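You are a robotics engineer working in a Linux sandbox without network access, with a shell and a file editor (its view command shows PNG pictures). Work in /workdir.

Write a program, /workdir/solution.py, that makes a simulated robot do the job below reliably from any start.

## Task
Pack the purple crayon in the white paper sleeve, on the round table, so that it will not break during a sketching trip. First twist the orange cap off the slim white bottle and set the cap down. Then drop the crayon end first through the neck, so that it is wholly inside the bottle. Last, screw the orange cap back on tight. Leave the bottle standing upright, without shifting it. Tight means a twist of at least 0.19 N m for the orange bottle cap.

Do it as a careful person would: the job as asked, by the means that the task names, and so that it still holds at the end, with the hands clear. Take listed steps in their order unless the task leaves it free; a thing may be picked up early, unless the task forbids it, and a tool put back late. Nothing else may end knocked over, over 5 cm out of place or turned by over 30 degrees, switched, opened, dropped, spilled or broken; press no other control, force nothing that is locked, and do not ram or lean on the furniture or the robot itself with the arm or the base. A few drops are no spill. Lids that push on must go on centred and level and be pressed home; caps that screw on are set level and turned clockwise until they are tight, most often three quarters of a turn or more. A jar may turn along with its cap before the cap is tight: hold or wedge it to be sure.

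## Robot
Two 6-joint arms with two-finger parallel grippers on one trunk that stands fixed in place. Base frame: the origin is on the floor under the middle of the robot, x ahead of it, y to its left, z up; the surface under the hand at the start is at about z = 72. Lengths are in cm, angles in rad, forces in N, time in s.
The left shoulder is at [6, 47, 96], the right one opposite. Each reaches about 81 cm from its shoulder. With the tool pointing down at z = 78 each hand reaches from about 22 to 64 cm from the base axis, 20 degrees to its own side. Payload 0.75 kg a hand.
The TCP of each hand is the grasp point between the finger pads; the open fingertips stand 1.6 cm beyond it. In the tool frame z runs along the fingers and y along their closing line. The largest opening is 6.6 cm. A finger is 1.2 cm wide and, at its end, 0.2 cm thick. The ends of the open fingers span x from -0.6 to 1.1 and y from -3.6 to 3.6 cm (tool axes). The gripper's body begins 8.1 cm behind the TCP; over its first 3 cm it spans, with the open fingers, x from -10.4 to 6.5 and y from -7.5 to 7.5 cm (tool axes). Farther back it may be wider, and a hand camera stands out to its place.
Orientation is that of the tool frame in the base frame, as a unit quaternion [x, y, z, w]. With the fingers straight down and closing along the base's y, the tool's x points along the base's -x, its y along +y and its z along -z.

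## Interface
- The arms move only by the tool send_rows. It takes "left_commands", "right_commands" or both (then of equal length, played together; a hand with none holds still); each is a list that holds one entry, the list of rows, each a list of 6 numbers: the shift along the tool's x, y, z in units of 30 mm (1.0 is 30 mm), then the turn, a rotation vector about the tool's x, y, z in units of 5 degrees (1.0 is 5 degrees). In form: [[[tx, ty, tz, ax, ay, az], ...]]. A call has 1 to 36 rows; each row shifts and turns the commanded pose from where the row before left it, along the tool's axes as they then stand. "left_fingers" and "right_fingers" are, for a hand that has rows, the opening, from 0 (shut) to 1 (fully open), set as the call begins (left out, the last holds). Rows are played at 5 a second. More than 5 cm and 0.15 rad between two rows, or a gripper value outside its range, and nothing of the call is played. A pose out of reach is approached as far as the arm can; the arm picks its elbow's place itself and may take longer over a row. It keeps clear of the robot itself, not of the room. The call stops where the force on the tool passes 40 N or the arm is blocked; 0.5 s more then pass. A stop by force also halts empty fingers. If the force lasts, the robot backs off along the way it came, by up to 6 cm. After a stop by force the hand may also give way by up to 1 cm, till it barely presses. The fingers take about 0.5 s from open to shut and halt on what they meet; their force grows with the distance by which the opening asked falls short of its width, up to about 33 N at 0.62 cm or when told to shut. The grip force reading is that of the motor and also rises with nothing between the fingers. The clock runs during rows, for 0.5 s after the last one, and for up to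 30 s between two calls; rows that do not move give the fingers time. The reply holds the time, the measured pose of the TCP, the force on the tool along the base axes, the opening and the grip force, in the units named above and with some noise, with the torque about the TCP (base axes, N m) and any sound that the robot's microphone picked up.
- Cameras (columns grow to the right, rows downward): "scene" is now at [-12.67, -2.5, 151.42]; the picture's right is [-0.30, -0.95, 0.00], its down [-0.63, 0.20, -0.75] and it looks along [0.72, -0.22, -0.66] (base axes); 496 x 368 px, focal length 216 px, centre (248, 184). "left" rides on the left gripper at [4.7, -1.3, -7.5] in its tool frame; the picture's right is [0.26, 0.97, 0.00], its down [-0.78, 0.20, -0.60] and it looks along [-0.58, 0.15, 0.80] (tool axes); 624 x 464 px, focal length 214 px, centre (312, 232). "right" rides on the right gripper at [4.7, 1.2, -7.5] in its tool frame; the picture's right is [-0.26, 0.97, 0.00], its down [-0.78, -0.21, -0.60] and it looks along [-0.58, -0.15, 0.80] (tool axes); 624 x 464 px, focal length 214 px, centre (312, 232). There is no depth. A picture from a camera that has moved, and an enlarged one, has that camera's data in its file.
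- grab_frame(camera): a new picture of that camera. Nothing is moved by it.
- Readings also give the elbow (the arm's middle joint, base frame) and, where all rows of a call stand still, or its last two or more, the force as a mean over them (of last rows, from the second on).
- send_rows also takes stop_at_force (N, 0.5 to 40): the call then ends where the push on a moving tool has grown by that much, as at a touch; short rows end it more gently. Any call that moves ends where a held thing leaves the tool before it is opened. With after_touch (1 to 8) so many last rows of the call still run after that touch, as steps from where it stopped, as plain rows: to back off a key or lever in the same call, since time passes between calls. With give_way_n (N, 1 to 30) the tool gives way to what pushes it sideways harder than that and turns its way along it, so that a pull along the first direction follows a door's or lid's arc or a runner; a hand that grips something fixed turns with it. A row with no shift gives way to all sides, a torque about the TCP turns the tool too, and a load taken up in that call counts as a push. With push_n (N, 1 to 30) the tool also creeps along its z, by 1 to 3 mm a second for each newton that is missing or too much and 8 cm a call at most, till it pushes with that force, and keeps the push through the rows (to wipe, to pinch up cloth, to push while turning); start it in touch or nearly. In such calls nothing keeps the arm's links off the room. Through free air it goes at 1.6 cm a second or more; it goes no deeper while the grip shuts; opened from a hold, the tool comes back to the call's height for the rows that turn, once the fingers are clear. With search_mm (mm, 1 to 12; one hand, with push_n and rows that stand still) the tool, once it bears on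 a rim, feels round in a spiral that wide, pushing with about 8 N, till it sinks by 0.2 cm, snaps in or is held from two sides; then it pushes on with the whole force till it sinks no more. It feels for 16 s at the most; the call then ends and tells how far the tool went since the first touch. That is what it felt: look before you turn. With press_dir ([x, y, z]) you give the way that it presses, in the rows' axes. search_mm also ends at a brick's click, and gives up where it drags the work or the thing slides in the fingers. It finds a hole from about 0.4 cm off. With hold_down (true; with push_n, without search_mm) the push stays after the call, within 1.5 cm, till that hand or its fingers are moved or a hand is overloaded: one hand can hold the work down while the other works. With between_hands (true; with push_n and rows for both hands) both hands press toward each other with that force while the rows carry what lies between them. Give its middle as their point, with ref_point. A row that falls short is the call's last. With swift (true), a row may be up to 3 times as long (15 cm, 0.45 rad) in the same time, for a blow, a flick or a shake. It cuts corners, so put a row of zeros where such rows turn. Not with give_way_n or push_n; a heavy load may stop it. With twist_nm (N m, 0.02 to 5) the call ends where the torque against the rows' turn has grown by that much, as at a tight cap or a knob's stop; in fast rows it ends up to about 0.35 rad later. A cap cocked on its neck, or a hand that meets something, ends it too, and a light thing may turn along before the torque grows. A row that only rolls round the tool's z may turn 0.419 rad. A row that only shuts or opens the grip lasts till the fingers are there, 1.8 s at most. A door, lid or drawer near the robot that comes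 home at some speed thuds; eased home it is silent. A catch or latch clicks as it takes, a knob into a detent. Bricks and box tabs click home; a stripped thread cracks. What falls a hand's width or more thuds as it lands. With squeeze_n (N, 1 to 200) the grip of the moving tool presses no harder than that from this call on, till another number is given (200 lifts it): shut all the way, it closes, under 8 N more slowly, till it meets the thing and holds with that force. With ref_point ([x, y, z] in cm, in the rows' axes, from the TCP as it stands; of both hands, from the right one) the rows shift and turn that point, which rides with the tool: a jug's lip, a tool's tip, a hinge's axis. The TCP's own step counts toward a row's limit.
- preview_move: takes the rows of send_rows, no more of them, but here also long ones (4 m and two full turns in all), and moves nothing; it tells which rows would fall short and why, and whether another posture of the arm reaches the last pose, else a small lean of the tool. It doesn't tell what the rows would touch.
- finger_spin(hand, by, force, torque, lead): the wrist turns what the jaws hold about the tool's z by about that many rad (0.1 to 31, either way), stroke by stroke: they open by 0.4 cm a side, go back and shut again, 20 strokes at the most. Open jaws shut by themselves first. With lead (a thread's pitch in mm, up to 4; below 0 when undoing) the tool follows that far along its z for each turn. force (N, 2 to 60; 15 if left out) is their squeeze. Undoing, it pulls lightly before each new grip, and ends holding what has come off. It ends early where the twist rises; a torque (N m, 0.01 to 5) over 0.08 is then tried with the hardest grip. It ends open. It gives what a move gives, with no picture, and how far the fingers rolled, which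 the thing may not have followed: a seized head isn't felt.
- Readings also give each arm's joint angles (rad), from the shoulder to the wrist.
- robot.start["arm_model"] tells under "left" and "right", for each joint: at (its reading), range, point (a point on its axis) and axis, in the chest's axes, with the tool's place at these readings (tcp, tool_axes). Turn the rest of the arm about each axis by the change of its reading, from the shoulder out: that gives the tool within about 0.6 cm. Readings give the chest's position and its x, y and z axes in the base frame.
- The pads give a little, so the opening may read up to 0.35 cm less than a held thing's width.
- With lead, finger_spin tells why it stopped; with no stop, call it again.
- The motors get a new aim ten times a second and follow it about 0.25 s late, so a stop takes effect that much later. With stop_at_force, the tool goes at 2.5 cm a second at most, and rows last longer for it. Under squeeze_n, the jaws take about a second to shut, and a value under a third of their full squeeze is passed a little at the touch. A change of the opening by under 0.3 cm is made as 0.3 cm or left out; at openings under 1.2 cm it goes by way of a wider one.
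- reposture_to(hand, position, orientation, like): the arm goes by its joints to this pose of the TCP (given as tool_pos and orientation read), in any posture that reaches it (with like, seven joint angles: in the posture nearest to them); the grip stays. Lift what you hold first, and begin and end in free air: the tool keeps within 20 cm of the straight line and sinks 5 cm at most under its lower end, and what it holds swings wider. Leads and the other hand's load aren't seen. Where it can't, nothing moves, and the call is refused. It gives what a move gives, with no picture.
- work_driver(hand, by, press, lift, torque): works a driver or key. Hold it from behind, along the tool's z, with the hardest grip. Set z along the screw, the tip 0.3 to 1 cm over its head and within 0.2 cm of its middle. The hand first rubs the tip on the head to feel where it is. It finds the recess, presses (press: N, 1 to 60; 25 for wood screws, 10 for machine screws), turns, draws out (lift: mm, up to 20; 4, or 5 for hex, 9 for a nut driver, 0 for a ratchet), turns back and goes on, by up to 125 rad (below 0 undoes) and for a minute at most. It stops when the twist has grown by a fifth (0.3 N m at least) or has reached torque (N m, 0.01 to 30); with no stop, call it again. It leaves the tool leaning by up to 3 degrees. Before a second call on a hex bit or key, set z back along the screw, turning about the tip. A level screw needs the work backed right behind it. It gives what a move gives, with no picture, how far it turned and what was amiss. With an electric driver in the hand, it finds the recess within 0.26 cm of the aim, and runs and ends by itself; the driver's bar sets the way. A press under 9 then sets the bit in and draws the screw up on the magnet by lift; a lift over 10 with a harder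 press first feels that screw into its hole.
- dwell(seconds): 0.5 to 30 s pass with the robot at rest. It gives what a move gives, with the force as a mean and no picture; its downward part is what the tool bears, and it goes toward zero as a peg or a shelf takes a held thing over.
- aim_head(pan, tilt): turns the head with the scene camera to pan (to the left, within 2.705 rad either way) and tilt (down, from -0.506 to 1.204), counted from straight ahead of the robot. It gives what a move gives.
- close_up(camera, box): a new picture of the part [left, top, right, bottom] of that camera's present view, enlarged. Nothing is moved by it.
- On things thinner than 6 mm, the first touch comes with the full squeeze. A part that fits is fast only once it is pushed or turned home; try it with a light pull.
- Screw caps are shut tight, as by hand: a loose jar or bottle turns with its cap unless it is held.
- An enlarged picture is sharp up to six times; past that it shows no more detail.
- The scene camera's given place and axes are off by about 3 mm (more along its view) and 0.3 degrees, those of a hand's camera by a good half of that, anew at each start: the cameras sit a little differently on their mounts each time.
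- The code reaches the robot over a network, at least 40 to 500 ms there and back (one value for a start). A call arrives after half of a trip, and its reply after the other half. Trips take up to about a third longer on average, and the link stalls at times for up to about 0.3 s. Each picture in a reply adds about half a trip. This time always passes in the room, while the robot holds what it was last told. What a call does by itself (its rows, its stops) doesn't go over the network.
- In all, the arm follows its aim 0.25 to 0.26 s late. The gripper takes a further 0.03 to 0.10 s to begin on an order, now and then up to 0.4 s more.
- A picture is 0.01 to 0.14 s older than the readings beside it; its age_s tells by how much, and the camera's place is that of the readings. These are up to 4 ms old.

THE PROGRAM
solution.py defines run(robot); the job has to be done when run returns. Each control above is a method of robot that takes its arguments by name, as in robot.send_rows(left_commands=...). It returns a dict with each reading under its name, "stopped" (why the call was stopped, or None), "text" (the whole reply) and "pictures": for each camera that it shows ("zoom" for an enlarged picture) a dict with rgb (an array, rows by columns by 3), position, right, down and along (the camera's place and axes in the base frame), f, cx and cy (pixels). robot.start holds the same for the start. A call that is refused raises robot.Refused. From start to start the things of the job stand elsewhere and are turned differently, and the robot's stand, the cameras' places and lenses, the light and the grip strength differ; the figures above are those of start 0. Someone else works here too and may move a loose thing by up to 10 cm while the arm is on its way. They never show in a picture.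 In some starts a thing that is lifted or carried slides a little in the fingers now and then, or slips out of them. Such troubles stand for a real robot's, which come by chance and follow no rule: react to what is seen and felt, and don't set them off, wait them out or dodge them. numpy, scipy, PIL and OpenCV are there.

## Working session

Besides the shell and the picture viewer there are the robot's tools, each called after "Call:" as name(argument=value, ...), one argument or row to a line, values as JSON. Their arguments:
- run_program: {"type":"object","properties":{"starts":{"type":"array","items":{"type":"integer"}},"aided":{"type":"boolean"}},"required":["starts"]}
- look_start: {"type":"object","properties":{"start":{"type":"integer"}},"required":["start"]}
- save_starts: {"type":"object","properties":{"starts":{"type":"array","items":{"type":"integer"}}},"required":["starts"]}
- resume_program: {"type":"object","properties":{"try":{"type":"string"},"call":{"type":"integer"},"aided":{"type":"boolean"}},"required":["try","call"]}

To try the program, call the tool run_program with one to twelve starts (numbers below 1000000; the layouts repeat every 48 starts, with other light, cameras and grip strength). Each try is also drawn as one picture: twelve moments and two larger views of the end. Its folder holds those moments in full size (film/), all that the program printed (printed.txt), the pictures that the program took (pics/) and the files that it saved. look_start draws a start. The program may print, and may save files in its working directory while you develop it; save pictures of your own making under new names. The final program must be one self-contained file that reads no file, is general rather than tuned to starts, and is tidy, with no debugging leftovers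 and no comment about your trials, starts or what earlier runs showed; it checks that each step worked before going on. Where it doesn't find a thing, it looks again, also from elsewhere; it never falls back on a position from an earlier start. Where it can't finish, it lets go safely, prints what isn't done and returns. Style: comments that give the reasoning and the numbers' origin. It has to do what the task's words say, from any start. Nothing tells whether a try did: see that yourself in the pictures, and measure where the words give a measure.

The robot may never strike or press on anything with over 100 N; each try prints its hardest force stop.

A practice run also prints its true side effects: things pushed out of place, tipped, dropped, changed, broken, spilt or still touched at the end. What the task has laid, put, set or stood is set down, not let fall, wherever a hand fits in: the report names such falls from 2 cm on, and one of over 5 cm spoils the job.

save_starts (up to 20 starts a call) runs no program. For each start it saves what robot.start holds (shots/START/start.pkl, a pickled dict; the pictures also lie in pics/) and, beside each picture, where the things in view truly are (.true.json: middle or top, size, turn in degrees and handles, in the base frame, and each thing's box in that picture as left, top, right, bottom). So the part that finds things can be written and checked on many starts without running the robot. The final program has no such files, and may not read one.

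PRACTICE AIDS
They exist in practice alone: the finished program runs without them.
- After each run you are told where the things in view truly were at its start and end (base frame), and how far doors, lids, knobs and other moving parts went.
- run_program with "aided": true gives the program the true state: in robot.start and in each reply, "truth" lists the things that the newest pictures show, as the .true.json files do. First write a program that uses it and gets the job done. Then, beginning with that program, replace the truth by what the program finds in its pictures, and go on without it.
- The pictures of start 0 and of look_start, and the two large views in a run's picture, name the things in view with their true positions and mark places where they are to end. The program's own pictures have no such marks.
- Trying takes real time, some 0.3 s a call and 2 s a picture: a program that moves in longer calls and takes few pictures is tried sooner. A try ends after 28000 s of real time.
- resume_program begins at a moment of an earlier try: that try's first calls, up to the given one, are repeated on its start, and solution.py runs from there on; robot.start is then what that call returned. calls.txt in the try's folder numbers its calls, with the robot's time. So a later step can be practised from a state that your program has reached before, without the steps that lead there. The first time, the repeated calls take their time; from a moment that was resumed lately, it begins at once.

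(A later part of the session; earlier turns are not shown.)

```bash
cd /workdir; cat src/b_vision.py
```

```text
Seen = namedtuple("Seen", "base axis share doubt dbg")


class View:
    """A picture with its pinhole camera."""

    def __init__(self, picture):
        self.rgb = np.asarray(picture["rgb"], np.float32)
        self.eye = np.asarray(picture["position"], float)
        self.axes = np.array([picture["right"], picture["down"], picture["along"]], float)
        self.f = picture["f"]
        self.centre = np.array([picture["cx"], picture["cy"]]) - 0.5   # pixel centres are whole numbers
        self.size = np.array(self.rgb.shape[1::-1])

    def pixel(self, points):
        local = (np.asarray(points) - self.eye) @ self.axes.T
        return self.centre + self.f * local[..., :2] / np.maximum(local[..., 2:], 0.5)

    def ray(self, uv):
        flat = (np.asarray(uv) - self.centre) / self.f
        return np.concatenate([flat, np.ones_like(flat[..., :1])], -1) @ self.axes

    def meet(self, points, place, normal=UP):
        """Where the lines of sight through these points meet the plane through that place."""
        sight = points - self.eye
        return self.eye + sight * ((place - self.eye) @ normal / (sight @ normal))[..., None]

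    def scale(self, point):
        """Pixels per cm at that point."""
        return self.f / max((point - self.eye) @ self.axes[2], 0.5)

    def holds(self, uv, margin=0):
        return np.all((uv >= margin) & (uv <= self.size - 1 - margin), -1)

    def sample(self, uv, image=None):
        image = self.rgb if image is None else image
        count = uv.size // 2
        sheet = np.resize(np.float32(uv), (count // 1024 + 1, 1024, 2))   # remap takes neither very long nor empty maps
        out = cv2.remap(image, sheet, None, cv2.INTER_LINEAR, borderMode=cv2.BORDER_REPLICATE)
        return out.reshape(-1, *image.shape[2:])[:count].reshape(uv.shape[:-1] + image.shape[2:])


def pale(rgb):
    r, g, b = np.moveaxis(rgb, -1, 0)
    return np.minimum((r + 8) / (0.6 * g + 0.4 * b + 8), 1.1)


def orange(rgb):
    r, g, b = np.moveaxis(rgb, -1, 0)
    return np.clip((np.minimum(r, 2.0 * g) - b) / (r + 25), 0, 0.7)


def purple(rgb):
    r, g, b = np.moveaxis(rgb, -1, 0)
    return np.clip(np.minimum(r - 0.9 * g, b - np.maximum(g, 0.6 * r)) / (g + 30), -0.1, 0.3)


CAPPED = [(CAP + [CAP_SEAT, 0], orange), (BODY, pale)]
UNCAPPED = [(BODY, pale), (NECK, pale)]
LOOSE_CAP = [(CAP, orange)]
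CRAYON = [(POINT, purple), (SLEEVE, pale), (BUTT, purple)]


def rings(base, axis, profile, count=72):
    phi = np.arange(count) * 2 * np.pi / count
    circle = np.column_stack([np.cos(phi), np.sin(phi)]) @ square_to(axis)
    return np.vstack([base + s * axis + r * circle for s, r in profile])


def outline(view, base, axis, parts, gap=5.0):
    """Points on the visible outline: places, outward normals in the picture, part numbers."""
    found = []
    for number, (profile, _) in enumerate(parts):
        points = rings(base, axis, profile)
        hull = cv2.convexHull(view.pixel(points).astype(np.float32), returnPoints=False)[:, 0]
        points = points[np.append(hull, hull[0])]
        uv = view.pixel(points)
        side = np.diff(uv, axis=0)
        length = np.maximum(norm(side, axis=1), 1e-6)
        ends = np.append(0, np.cumsum(length))
        at = np.linspace(0, ends[-1], min(int(ends[-1] / gap) + 1, 400), endpoint=False)
        i = np.searchsorted(ends, at, side="right") - 1
        share = (at - ends[i]) / length[i]
        depth = np.maximum((points - view.eye) @ view.axes[2], 0.5)
        share = share * depth[i] / (share * depth[i] + (1 - share) * depth[i + 1])
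        place = points[i] + share[:, None] * (points[i + 1] - points[i])
        normal = np.column_stack([side[i, 1], -side[i, 0]]) / length[i, None]
        seen = view.holds(view.pixel(place), 4)
        # a point is hidden where its line of sight passes through another part
        sight = place[:, None] + np.linspace(0, 1, 150)[:, None] * (view.eye - place)[:, None] - base
        height = sight @ axis
        radius = norm(sight - height[..., None] * axis, axis=-1)
        for other, (shape, _) in enumerate(parts):
            if other != number:
                seen &= ~np.any(radius < np.interp(height, *shape.T, left=-1, right=-1) + 0.04, 1)
        found.append((place[seen], normal[seen], np.full(seen.sum(), number)))
    return [np.concatenate(column) for column in zip(*found)]


def find_edges(view, uv, normal, look, reach):
    """How far out along each normal the thing's colour ends, and how clear that edge is."""
    steps = np.arange(-int(reach) - 5, int(reach) + 6)
    tangent = normal[:, ::-1] * [-1, 1]
    strip = np.mean([view.sample(uv[:, None] + steps[:, None] * normal[:, None] + k * tangent[:, None])
                     for k in (-1.5, -0.5, 0.5, 1.5)], 0)
    inner = (strip[:, 2:-8] + strip[:, 3:-7]) / 2
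    outer = (strip[:, 7:-3] + strip[:, 8:-2]) / 2
    contrast = look(inner) - look(outer)
    if look is pale:
        # against the fingers or burnt-out cloth, white stands out by its brightness alone
        step = np.abs(np.log((inner.mean(-1) + 8) / (outer.mean(-1) + 8)))
        contrast = np.maximum(contrast, np.minimum(0.25 * step, 0.13) * (pale(inner) > 0.92))
    slope = norm(strip[:, 6:-4] - strip[:, 4:-6], axis=-1)
    rows = np.arange(len(uv))
    score = np.maximum(contrast, 0) * np.sqrt(slope)
    best = np.argmax(score * (1 - 0.3 * (steps[5:-5] / max(reach, 1)) ** 2), 1)
    # to a fraction of a pixel: the middle of the step from the inner to the outer colour
    change = (inner - outer)[rows, best]
    near = strip[rows[:, None], best[:, None] + np.arange(2, 9)]
    fall = np.maximum(-np.diff(np.einsum("nkc,nc->nk", near, change), axis=1), 0) ** 2 + 1e-9
    offset = steps[5:-5][best] + fall @ np.arange(-2.5, 3) / fall.sum(1)
    return offset, contrast[rows, best], inner[rows, best]


def fit(view, base, axis, parts, reach=0.6, free=(2.0, 2.0, 0.1), hidden=None):
    """Refine the pose of a turned shape on its outline."""
    base0, axis0 = base, axis
    reach = reach * view.scale(base + axis * np.mean([p[:, 0].mean() for p, _ in parts]))
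    for reach in np.maximum(reach * np.array([1, 0.7, 0.4, 0.2, 0.1, 0.05]), 3):
        place, normal, part = outline(view, base, axis, parts)
        if hidden is not None:
            keep = ~hidden(view, place)
            place, normal, part = place[keep], normal[keep], part[keep]
        if len(place) < 10:
            return None
        uv = view.pixel(place)
        offset, weight = np.zeros((2, len(place)))
        for number, (_, look) in enumerate(parts):
            mine = part == number
            if mine.any():
                offset[mine], contrast, colour = find_edges(view, uv[mine], normal[mine], look, reach)
                bright = (colour[:, 0] > 0.4 * np.median(colour[:, 0])) | (look is purple)
                weight[mine] = np.clip((contrast - 0.03) / 0.12, 0, 1) * bright
        across = square_to(axis)
        moves = [np.broadcast_to(e, place.shape) for e in np.eye(3)]
        moves += [np.outer((place - base) @ axis, e) - np.outer((place - base) @ e, axis) for e in across]
        jac = np.column_stack([np.sum((view.pixel(place + 1e-3 * m) - uv) * normal, 1) / 1e-3 for m in moves])
        prior = np.diag(1 / np.square([free[0], free[0], free[1], free[2], free[2]]))
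        back = np.append(base0 - base, across @ (axis0 - axis))
        step = np.zeros(5)
        for width in np.geomspace(reach, max(reach / 6, 0.7), 8):
            w = weight / (1 + ((offset - jac @ step) / width) ** 2) ** 2
            info = jac.T @ (w[:, None] * jac) / 4 + prior
            step = np.linalg.solve(info, jac.T @ (w * offset) / 4 + prior @ back)
        base, axis = base + step[:3], unit(axis + step[3:] @ across)
    good = (weight > 0.3) & (np.abs(offset - jac @ step) < 1.5)
    share = np.array([good[part == k].mean() if np.any(part == k) else 0 for k in range(len(parts))])
    return Seen(base, axis, share, np.linalg.inv(info), (uv, normal, offset, weight, good, place, part))


def snap(view, base, axis, parts, swing=0.14, twist=0.1, hidden=None):
    """Coarse search: the turn of the camera that lays the outline on the clearest edges."""
    place, normal, part = outline(view, base, axis, parts)
    if hidden is not None:
        keep = ~hidden(view, place)
        place, normal, part = place[keep], normal[keep], part[keep]
    if len(place) < 10:
        return base, axis
    thin = slice(None, None, len(place) // 120 + 1)
    place, normal, part = place[thin], normal[thin], part[thin]
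    middle = place.mean(0)
    blur = max(1.5, 0.2 * min(p[:, 1].max() for p, _ in parts) * view.scale(middle))
    slopes = []
    for _, look in parts:
        smooth = cv2.GaussianBlur(look(view.rgb).astype(np.float32), (0, 0), blur)
        slopes.append(np.dstack(np.gradient(smooth)[::-1]) * blur * 2.5)
    along = unit(middle - view.eye)
    grid = np.arange(-swing, swing + 1e-6, max(blur / view.f, swing / 25))
    pairs = np.stack(np.meshgrid(grid, grid), -1).reshape(-1, 2)
    best = (-np.inf, None)
    for roll in np.linspace(-twist, twist, 7):
        turns = Rotation.from_rotvec(pairs @ square_to(along) + roll * along).as_matrix()
        uv = view.pixel(view.eye + np.einsum("kij,nj->kni", turns, place - view.eye))
        score = np.zeros(len(turns))
        for number, slope in enumerate(slopes):
            mine = part == number
            if mine.any():
                edge = -np.sum(view.sample(uv[:, mine], slope) * normal[mine], -1)
                score += np.sum(np.clip(edge, -0.05, 0.2) * view.holds(uv[:, mine]), 1)
        score *= 1 - 0.1 * np.sum(pairs ** 2, 1) / swing ** 2
        if score.max() > best[0]:
            best = score.max(), turns[score.argmax()]
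    return view.eye + best[1] @ (base - view.eye), best[1] @ axis


def stripes(view, parts, bases, axes):
    """For many poses at once: how much more each part has its colour than what lies beside it."""
    side = np.cross(axes, bases - view.eye)
    side /= norm(side, axis=1, keepdims=True)
    scores = []
    for profile, look in parts:
        image = look(view.rgb).astype(np.float32)
        s = np.linspace(profile[0, 0] + 0.1, profile[-1, 0] - 0.1, 7)
        middle = bases[:, None] + s[:, None] * axes[:, None]
        out = np.interp(s, *profile.T)[:, None] * side[:, None]
        half = [np.minimum(view.sample(view.pixel(middle), image), view.sample(view.pixel(middle + 0.5 * k * out), image))
                - view.sample(view.pixel(middle + k * (1.2 * out + 0.35 * side[:, None])), image) for k in (-1, 1)]
        scores.append(np.clip(np.minimum(*half), -0.1, 0.3).mean(1))
    return np.mean(scores, 0)


def search(view, parts, middle, radius, count):
    """The likeliest poses of a thing that stands or lies on the table between those corners."""
    lying = parts is CRAYON
    grid = middle[:2] + np.mgrid[-radius:radius:0.25, -radius:radius:0.25].reshape(2, -1).T
    found = []
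    for profile, look in [part for part in parts if part[1] is parts[0][1]]:
        along = profile[:, 0].mean()
        seeds = np.insert(grid, 2, TABLE + (CRAYON_RADIUS if lying else along), axis=1)
        uv = view.pixel(seeds)
        seeds, uv = seeds[view.holds(uv)], uv[view.holds(uv)].round().astype(int)
        strength = look(view.rgb[uv[:, 1], uv[:, 0]])
        seeds = seeds[strength > (0.8 if look is pale else 0.12)]
        yaws = np.radians(np.arange(0, 360, 3))
        for axis in np.column_stack([np.cos(yaws), np.sin(yaws), 0 * yaws]) if lying else [UP]:
            found.append(np.hstack([seeds - along * axis, np.broadcast_to(axis, seeds.shape)]))
    poses = np.vstack(found)
    if not len(poses):
        return []
    score = stripes(view, parts, poses[:, :3], poses[:, 3:])
    best = []
    while len(best) < count and score.max() > 0.05:
        pose = poses[score.argmax()]
        best.append((pose[:3], pose[3:]))
        score[norm(poses[:, :3] - pose[:3], axis=1) < 3] = 0
    return best


def locate(view, parts, middle, radius, rise=0.01, hidden=None):
    """The thing's pose on the table near that place, or None where no outline there bears it out."""
    lying = parts is CRAYON
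    fits = [fit(view, base, axis, parts, 0.4 if lying else 1.2, (1.5, rise, 0.1 if lying else 0.03), hidden)
            for base, axis in search(view, parts, middle, radius, 2)]
    seen = max(filter(None, fits), key=lambda seen: seen.share.mean(), default=None)
    print('    locate', len(parts), seen and (seen.base.round(2), seen.share.round(2)))  # dbg
    if seen is None or seen.share.mean() < 0.55 or seen.share[0] < 0.35:
        return None
    if lying:
        butt, tip = view.meet(seen.base + np.outer([0, CRAYON_LENGTH], seen.axis), seen.base)
        seen = seen._replace(base=butt, axis=unit(tip - butt))
    return seen


def locate_held(view, ends, pivot, hidden):
    """The ends of the hanging crayon, as far as one picture tells; it may have slid or swivelled about the pivot."""
    axis = unit(ends[1] - ends[0])
    facing = frame(axis, pivot - view.eye)[:, 0]
    slide, aside, swivel = np.mgrid[-3:3.1:0.15, -1.2:1.3:0.12, -0.6:0.61:0.03].reshape(3, -1, 1)
    spins = Rotation.from_rotvec(swivel * facing)
    bases = pivot + spins.apply(ends[0] - pivot + slide * axis + aside * np.cross(axis, facing))
    axes = spins.apply(axis)
    change = norm(np.hstack([slide, 2 * aside, 5 * swivel]), axis=1)
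    best = np.argmax(stripes(view, CRAYON, bases, axes) - 0.01 * change)
    seen = fit(view, bases[best], axes[best], CRAYON, 0.25, (0.3, 0.3, 0.05), hidden)
    print('    held', np.hstack([slide, aside, swivel])[best].round(2), seen and seen.share.round(2))  # dbg
    if seen is None or seen.share[::2].max() < 0.5 or seen.share.sum() < 1.0:
        return None
    return seen.base + np.outer([0, CRAYON_LENGTH], seen.axis)


def crayon_inside(view, foot):
    """Whether a look down the neck shows the crayon's upper end: a faint circle in the dark."""
    top = foot + (CRAYON_LENGTH - 0.5) * UP
    shade = cv2.GaussianBlur(np.log(view.rgb.mean(2) + 8), (0, 0), 1.5)
    slope = np.dstack(np.gradient(shade)[::-1])
    grid = np.mgrid[-1.2:1.2:0.025, -1.2:1.2:0.025, 0:1].reshape(3, -1).T
    middles = view.pixel(top + grid[norm(grid, axis=1) < 1.2])
    phi = np.arange(48) * np.pi / 24
    outward = np.column_stack([np.cos(phi), np.sin(phi)])
    scores = []
    for radius in np.arange(0.36, 0.44, 0.02) * view.scale(top):
        edge = view.sample(middles[:, None] + radius * outward, slope)
        across, along = np.sum(edge * outward, -1), np.sum(edge * outward[:, ::-1] * [-1, 1], -1)
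        scores.append(np.mean((np.abs(across) > 3 * np.abs(along)) & (np.abs(across) > 0.015), 1).max())
    print('    inside', np.round(scores, 2))  # dbg
    return max(scores) > 0.7
```

```bash
cd /workdir; cat src/c_arm.py
```

```text
TIP = 1.6
STILL = [0.0] * 6
HOME = np.array([0, 0, 2, 0, 1.4, 0])


def block(x, y, z):
    return list(product(*[np.linspace(low, high, int((high - low) / 2.6) + 2) for low, high in (x, y, z)]))


HULL = np.array(block((-2.6, 2.6), (-7.5, 7.5), (-11.5, -7.5)) + block((-10.4, 6.5), (-2.3, 2.3), (-13, -8))
                + block((-3, 3), (-3, 3), (-24, -13))
                + [(x * (0.85 + 0.3 * d), y * (3.5 + 0.3 * d), TIP - d)
                   for x in (-1, 0, 1) for y in (-1, 1) for d in (0, 2.3, 4.6, 7)])


class Trouble(Exception):
    """A step has not worked."""


class Link:
    """The robot's calls; keeps the newest readings."""

    def __init__(self, robot):
        self.robot = robot
        self.now = dict(robot.start)

    def __call__(self, name, **arguments):
        try:
            reply = getattr(self.robot, name)(**arguments)
        except self.robot.Refused as refusal:
            raise Trouble(f"{name} was refused: {refusal}") from None
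        self.now.update({key: value for key, value in reply.items() if value is not None})
        return reply


def about_z(a):
    return np.array([[np.cos(a), -np.sin(a), 0], [np.sin(a), np.cos(a), 0], [0, 0, 1]])


def about_y(a):
    return np.array([[np.cos(a), 0, np.sin(a)], [0, 1, 0], [-np.sin(a), 0, np.cos(a)]])


class Chain:
    """An arm's geometry: waist, shoulder, elbow and a wrist whose three axes meet."""

    LIVE = [0, 1, 3, 4, 5, 6]   # the third of the seven listed joints does not move

    def __init__(self, model, chest):
        points = np.array(model["point"] + [model["tcp"]]) + chest
        self.shoulder = points[1]
        self.upper, self.fore, self.nose = norm(np.diff(points[[1, 3, 5, 7]], axis=0), axis=1)
        self.kink = np.arccos((points[3, 2] - points[1, 2]) / self.upper) - model["at"][1]
        mirror = np.sign(model["axis"][0][2])
        self.signs = np.array([mirror, 1, 1, mirror, 1, mirror])
        self.limits = np.sort(np.array(model["range"])[self.LIVE].T * self.signs, axis=0)

    def forward(self, q):
        waist = about_z(q[0])
        forearm = waist @ about_y(q[1] + q[2])
        axes = forearm @ about_z(q[3]) @ about_y(q[4]) @ about_z(q[5])
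        elbow = self.shoulder + self.upper * waist @ about_y(q[1] + self.kink)[:, 2]
        return elbow + self.fore * forearm[:, 2] + self.nose * axes[:, 2], axes

    def slack(self, place, axes):
        """How much farther from the shoulder the wrist could be."""
        return self.upper + self.fore - norm(place - self.nose * axes[:, 2] - self.shoulder)

    def inverse(self, place, axes):
        """Both wrist postures with the elbow up; none if the pose is out of reach."""
        wrist = place - self.nose * axes[:, 2] - self.shoulder
        span = norm(wrist)
        if not 5 < span < self.upper + self.fore - 0.05:
            return []
        spread = (self.upper ** 2 - self.fore ** 2) / span
        up, down = np.arccos((span + spread) / 2 / self.upper), np.arccos((span - spread) / 2 / self.fore)
        yaw, lean = np.arctan2(wrist[1], wrist[0]), np.arccos(wrist[2] / span)
        rest = (about_z(yaw) @ about_y(lean + down)).T @ axes
        return [np.array([yaw, lean - up - self.kink, up + down + self.kink,
                          np.arctan2(s * rest[1, 2], s * rest[0, 2]), s * np.arccos(np.clip(rest[2, 2], -1, 1)),
                          np.arctan2(s * rest[2, 1], -s * rest[2, 0])]) for s in (1, -1)]


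class Arm:
    """One arm. Poses are true ones, as far as the camera has shown; joint angles are read ones."""

    def __init__(self, link, hand):
        self.link, self.hand = link, hand
        self.chain = Chain(link.now["arm_model"][hand], link.now["chest position"])
        self.shoulder = self.chain.shoulder
        self.errors = np.zeros(12)   # joint zeros; shift and turn of the camera on its mount
        self.sightings = []
        self.droop = np.zeros(6)
        self.load = []               # points on what it carries, in the tool's axes
        self.rest = None             # the pose in which what it carries would rest on the table
        self.aim = self.chain.forward(self.joints)
        self.picture = link.now["pictures"][hand]
        place, axes = self.aim
        lens = View(self.picture)
        self.lens = axes.T @ (lens.eye - place), lens.axes @ axes

    def read(self, name):
        return self.link.now[f"{self.hand}_{name}"]

    @property
    def joints(self):
        """The encoders' steps of 1.5 mrad, refined with the finer reading of the tool's place."""
        q = np.array(self.read("joint angles"))[Chain.LIVE] * self.chain.signs
        place = self.chain.forward(q)[0]
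        jac = np.column_stack([(self.chain.forward(q + d)[0] - place) / 1e-4 for d in 1e-4 * np.eye(6)])
        return q + np.linalg.solve(jac.T @ jac + 200 * np.eye(6), jac.T @ (self.read("tool_pos") - place))

    def forward(self, q):
        return self.chain.forward(q + self.errors[:6])

    @property
    def pose(self):
        return self.forward(self.joints)

    def postures(self, place, axes, margin=0.0):
        found = [(q - self.errors[:6] + np.pi) % (2 * np.pi) - np.pi for q in self.chain.inverse(place, axes)]
        low, high = self.chain.limits
        return [q for q in found if np.all((q >= low + margin) & (q <= high - margin))]

    def nearest(self, place, axes, like, margin=0.0):
        return min(self.postures(place, axes, margin), key=lambda q: norm(q - like), default=None)

    def hull(self, place, axes):
        return place + np.vstack([HULL, *self.load]) @ axes.T

    def outward(self, place):
        return unit((place - self.shoulder) * [1, 1, 0])

    def pitched(self, place, pitch):
        """Tool axes pointing away from the shoulder and down by pitch degrees, the camera below."""
        out, a = self.outward(place), np.radians(pitch)
        return frame(out * np.cos(a) - UP * np.sin(a), -out * np.sin(a) - UP * np.cos(a))

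    def over(self, place, axis, roll):
        """Tool axes pointing down along that axis, with the last joint at this angle."""
        q = self.nearest(place, bend(UP, axis) @ self.pitched(place, 90), HOME)
        if q is None:
            raise Trouble(f"the {self.hand} arm cannot reach down at {np.round(place, 1)}")
        return self.forward(np.append(q[:5], roll))[1]

    # --- the hand's camera

    def hides(self, view, points):
        """Which points the fingers cover: wedges that grow by 0.3 cm a cm from tips 1.7 cm wide."""
        place, axes = self.pose
        sight = points[:, None] + np.linspace(0, 1, 120)[:, None] * (view.eye - points)[:, None]
        x, y, z = np.moveaxis((sight - place) @ axes, -1, 0)
        wedge, out = 0.3 * (TIP - z), np.abs(y) - self.read("grip_width") / 2
        return np.any((z < TIP + 0.1) & (np.abs(x - 0.25) < 1.0 + wedge) & (out > -0.1) & (out < 0.5 + wedge), 1)

    def camera(self, q, eye, axes, errors):
        """The true place and axes of the camera from those that are given at these joints."""
        (read, read_axes), (true, true_axes) = self.chain.forward(q), self.chain.forward(q + errors[:6])
        return (true + true_axes @ (read_axes.T @ (eye - read) + errors[6:9]),
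                axes @ read_axes @ (true_axes @ turn(errors[9:])).T)

    def correct(self, view, q=None):
        view.given = getattr(view, "given", None) or (self.joints if q is None else q, view.eye, view.axes)
        view.eye, view.axes = self.camera(*view.given, self.errors)
        return view

    def view_at(self, q):
        view = View(self.picture)
        place, axes = self.chain.forward(q)
        view.eye, view.axes = place + axes @ self.lens[0], self.lens[1] @ axes.T
        return self.correct(view, q)

    def look(self, points, margin=0.08):
        return self.correct(close_up(self.link, self.hand, self.view_at(self.joints), points, margin))

    def learn(self, view, seen, foot):
        """Add a sighting of the upright bottle at a known place, and fit the errors to all sightings."""
        # beyond the picture's own doubt, play in the gears leaves about 1 mm and 0.2 degrees
        doubt = seen.doubt + np.diag(np.square([0.1, 0.1, 0.1, 0.0035, 0.0035]))
        self.sightings.append((view.given, view.axes @ (seen.base - view.eye), view.axes @ seen.axis, foot,
                               square_to(seen.axis), np.linalg.cholesky(np.linalg.inv(doubt)).T))
        # joint zeros are off by degrees, the camera by 2 mm and 0.2 degrees
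        usual = np.array([0.02, 0.025, 0.025, 0.05, 0.05, 0.05] + [0.2] * 3 + [0.004] * 3)

        def misses(scaled):
            out = [scaled]
            for given, base, axis, place, across, weight in self.sightings:
                eye, axes = self.camera(*given, scaled * usual)
                out.append(weight @ np.append(eye + base @ axes - place, across @ (axis @ axes - UP)))
            return np.concatenate(out)

        best = least_squares(misses, self.errors / usual, loss="soft_l1", f_scale=2.0)
        self.errors = best.x * usual
        return np.abs(best.fun[-5:]).max()

    # --- motion

    def band(self, q):
        """How far the command must lie from a joint before it slides: the middle and half width.

        The middle is the sag under the links' weight, the half width the friction (rad, measured
        by turning each joint back and forth).
        """
        upper, fore = np.sin(q[1] + self.chain.kink), np.sin(q[1] + q[2])
        nose = self.chain.forward(q)[1][:, 2] @ about_z(q[0])[:, 0]
        sag = np.array([0, 0.021 * upper + 0.0075 * fore, 0.0066 * fore + 0.0014 * nose, 0, 0.0044 * nose, 0])
        return self.droop - sag, np.array([0.003, 0.019, 0.006, 0.003, 0.004, 0.004])

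    def rows_to(self, poses):
        """Rows that lead the command through these read poses, within the limits of a row."""
        rows = []
        for place, axes in poses:
            start, start_axes = self.aim
            spin = rotvec(start_axes.T @ axes)
            count = int(max(norm(place - start) / 4.5, norm(spin) / 0.14)) + 1
            for i in range(count):
                shift = (start_axes @ turn(spin * i / count)).T @ (place - start) / count
                rows.append([float(v) for v in np.append(shift / 3.0, np.degrees(spin / count) / 5.0)])
            self.aim = place, axes
        return rows

    def send(self, rows, fingers=None, **options):
        if fingers is not None:
            options[f"{self.hand}_fingers"] = float(np.clip(fingers / OPEN, 0, 1))
        for i in range(0, len(rows), 36):
            stopped = self.link("send_rows", **{f"{self.hand}_commands": [rows[i:i + 36]]}, **options)["stopped"]
            if stopped:
                self.halt(stopped)

    def halt(self, why):
        self.aim = self.chain.forward(self.joints)   # a stop sets the command to the measured pose
        raise Trouble(f"the {self.hand} arm was stopped: {why}")

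    def open(self, width=OPEN):
        self.send([STILL] * 2, fingers=width)

    def grip(self, squeeze, width):
        """Shut the fingers on a thing of that width; the pads give by up to 0.35 cm."""
        self.send([STILL] * 6, fingers=0, squeeze_n=squeeze)
        self.check_grip(width)

    def check_grip(self, width):
        if not 0.7 * width - 0.1 < self.read("grip_width") < width + 0.25:
            raise Trouble(f"the {self.hand} fingers read {self.read('grip_width')} cm on a thing of {width} cm")

    def nudge(self, shift):
        """Move the command alone, as for a light lasting push."""
        self.send(self.rows_to([(self.aim[0] + shift, self.aim[1])]))

    def roll(self, by, rate, rise=0.0):
        """Turn the last joint alone, by rate rad a row at most."""
        count = int(abs(by) / rate) + 1
        place, axes = self.aim
        self.aim = place - rise * axes[:, 2], axes @ about_z(by)
        row = [0.0, 0.0, float(-rise / count / 3.0), 0.0, 0.0, float(np.degrees(by / count) / 5.0)]
        self.send([row] * count + [STILL] * 2)

    def line(self, place, axes=None, step=2.0, free=True):
        """Go straight. The command leads each joint by its friction, and then goes back to neutral."""
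        path = [self.joints]
        start, start_axes = self.forward(path[0])
        spin = rotvec(start_axes.T @ axes) if axes is not None else np.zeros(3)
        count = int(max(norm(place - start) / step, norm(spin) / 0.1)) + 1
        for share in np.arange(1, count + 1) / count:
            path.append(self.nearest(start + share * (place - start), start_axes @ turn(share * spin), path[-1]))
            if path[-1] is None or np.abs(path[-1] - path[-2]).max() > 0.6:
                raise Trouble(f"the {self.hand} arm has no straight way to {np.round(place, 1)}")
        aims, way = [], np.zeros(6)
        for before, q in zip(path, path[1:]):
            way = np.clip(way + (q - before) / 0.003, -1, 1)
            middle, half = self.band(q)
            aims += [before + middle + way * half] * (not aims) + [q + middle + way * half]
        self.send(self.rows_to([self.chain.forward(q) for q in aims + [aims[-1], path[-1] + middle]]))
        self.link.note('edge', self.hand, path[0], path[-1], way, self.joints, free, self.droop.copy())  # dbg
        if free:
            self.droop += 0.4 * np.clip(path[-1] - self.joints, -0.015, 0.015)

    def sink(self, place, axes):
        """Go down toward that pose, and tell whether something bears the tool before it is there."""
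        self.line(place, axes, step=0.4, free=False)
        print('    sink', (self.pose[0] - place).round(2), self.read('contact_force'))  # dbg
        return self.pose[0][2] - place[2] + self.read("contact_force")[2] / 40 > 0.7

    def lower(self, place, axes):
        """Go down to where something stops the tool at about that place."""
        if not any(self.sink(place - depth * UP, axes) for depth in (0.4, 0.8, 1.2, 1.6, 2.0)):
            raise Trouble(f"nothing bears the {self.hand} tool at {np.round(place, 1)}")

    def settle(self, place, axes, within=0.15, tries=4, step=2.0):
        """Go straight, and again till the tool is there; its height scatters three times as much."""
        for _ in range(tries):
            self.line(place, axes, step)
            here, here_axes = self.pose
            miss = norm((here - place) * [1, 1, 0.35])
            print('    settle', self.hand, (here - place).round(2), np.degrees(rotvec(here_axes @ axes.T)).round(2))  # dbg
            if miss < within and norm(rotvec(here_axes.T @ axes)) < 0.1 * within:
                break
        return miss

    def swing(self, goal):
        """Go by the joints. Long swings may be refused; shorter pieces of them are not."""
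        start, stride, left = self.joints, 1.5, True
        while left:
            left = int(np.abs(goal - start)[:5].max() / stride)
            q = start + (goal - start) / (left + 1)
            place, axes = self.chain.forward(q + self.band(q)[0])
            try:
                stopped = self.link("reposture_to", hand=self.hand, position=[float(v) for v in place],
                                    orientation=[float(v) for v in Rotation.from_matrix(axes).as_quat()],
                                    like=[float(v) for v in np.insert(q * self.chain.signs, 2, 0.0)])["stopped"]
            except Trouble:
                print('   refused', start.round(2), q.round(2))  # dbg
                stride, left = np.abs(q - start)[:5].max() * 0.6, True
                if stride < 0.1:
                    raise
                continue
            start, self.aim = q, (place, axes)
            if stopped:
                self.halt(stopped)


def close_up(link, camera, whole, points, margin):
    """An enlarged picture that holds these points, with a margin (rad) round them."""
    uv = whole.pixel(points)
    low, high = uv.min(0) - margin * whole.f, uv.max(0) + margin * whole.f
    half = whole.size * np.clip(np.max((high - low) / whole.size), 1 / 6, 1) / 2
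    middle = np.clip((low + high) / 2, half, whole.size - half)
    box = [int(round(v)) for v in np.append(middle - half, middle + half)]
    return View(link("close_up", camera=camera, box=box)["pictures"]["zoom"])
```

```bash
cd /workdir; cat src/d_room.py
```

```text
class Scene:
    """The head's camera."""

    MIDDLE = np.array([46.0, 0.0, TABLE])   # of the stretch of table that the arms reach

    def __init__(self, link):
        self.link = link
        self.whole = View(link.now["pictures"]["scene"])
        self.covered = self.things = self.bare = np.zeros(self.whole.size[::-1], np.float32)
        self.centre = self.MIDDLE

    def zoom(self, points, margin=0.02):
        return close_up(self.link, "scene", self.whole, np.asarray(points), margin)

    def views(self):
        """Enlarged pictures of the table: its middle first, then the parts round it."""
        for shift in [(0, 0), (0, -35), (0, 35), (20, 0)]:
            yield self.zoom([self.MIDDLE + (shift[0] + x, shift[1] + y, z)
                             for x in (-22, 22) for y in (-34, 34) for z in (0, 8)], 0)

    def find_near(self, parts, place, radius=11):
        return locate(self.zoom([place + 4 * UP]), parts, place, radius)

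    def find(self, parts, last=None):
        """Look where the thing was last, then over the whole table."""
        seen = None if last is None else self.find_near(parts, last)
        if seen:
            return seen
        for view in self.views():
            for base, axis in search(view, parts, self.MIDDLE, 50, 3):
                seen = self.find_near(parts, base + (parts is CRAYON) * axis * CRAYON_LENGTH / 2, 7)
                if seen:
                    return seen
        return None

    def survey(self):
        """Sort the picture into bare cloth, things on it, and what lies beyond the table."""
        self.whole = View(self.link("grab_frame", camera="scene")["pictures"]["scene"])
        rgb = cv2.GaussianBlur(self.whole.rgb, (0, 0), 0.8)
        cloth = np.uint8(pale(rgb) < np.interp(rgb[..., 1], (170, 245), (0.84, 1.02)))   # sunlit cloth burns out
        _, labels, _, centres = cv2.connectedComponentsWithStats(cv2.morphologyEx(cloth, cv2.MORPH_OPEN, np.ones((3, 3))))
        table = 1 + np.bincount(labels[self.whole.size[1] // 3:].ravel())[1:].argmax()
        top = cv2.fillConvexPoly(0 * cloth, cv2.convexHull(cv2.findNonZero(np.uint8(labels == table))), 1)
        self.covered, self.things = np.float32(1 - cloth), np.float32(cv2.erode(top, np.ones((29, 29))) > cloth)
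        self.bare = cv2.distanceTransform(top & cloth, cv2.DIST_L2, 5)
        self.centre = self.whole.meet(self.whole.eye + self.whole.ray(centres[table]), TABLE * UP)

    def room_at(self, places):
        """How far (cm) the cloth is bare round these places on the table."""
        uv = self.whole.pixel(places)
        return self.whole.sample(uv, self.bare) / self.whole.scale(self.MIDDLE) * self.whole.holds(uv)

    def crowded(self, points):
        """How many of these points may lie in a thing: it is seen both there and on the table below."""
        below = points * [1, 1, 0] + TABLE * UP
        return (self.whole.sample(self.whole.pixel(points), self.covered)
                @ self.whole.sample(self.whole.pixel(below), self.things))
```

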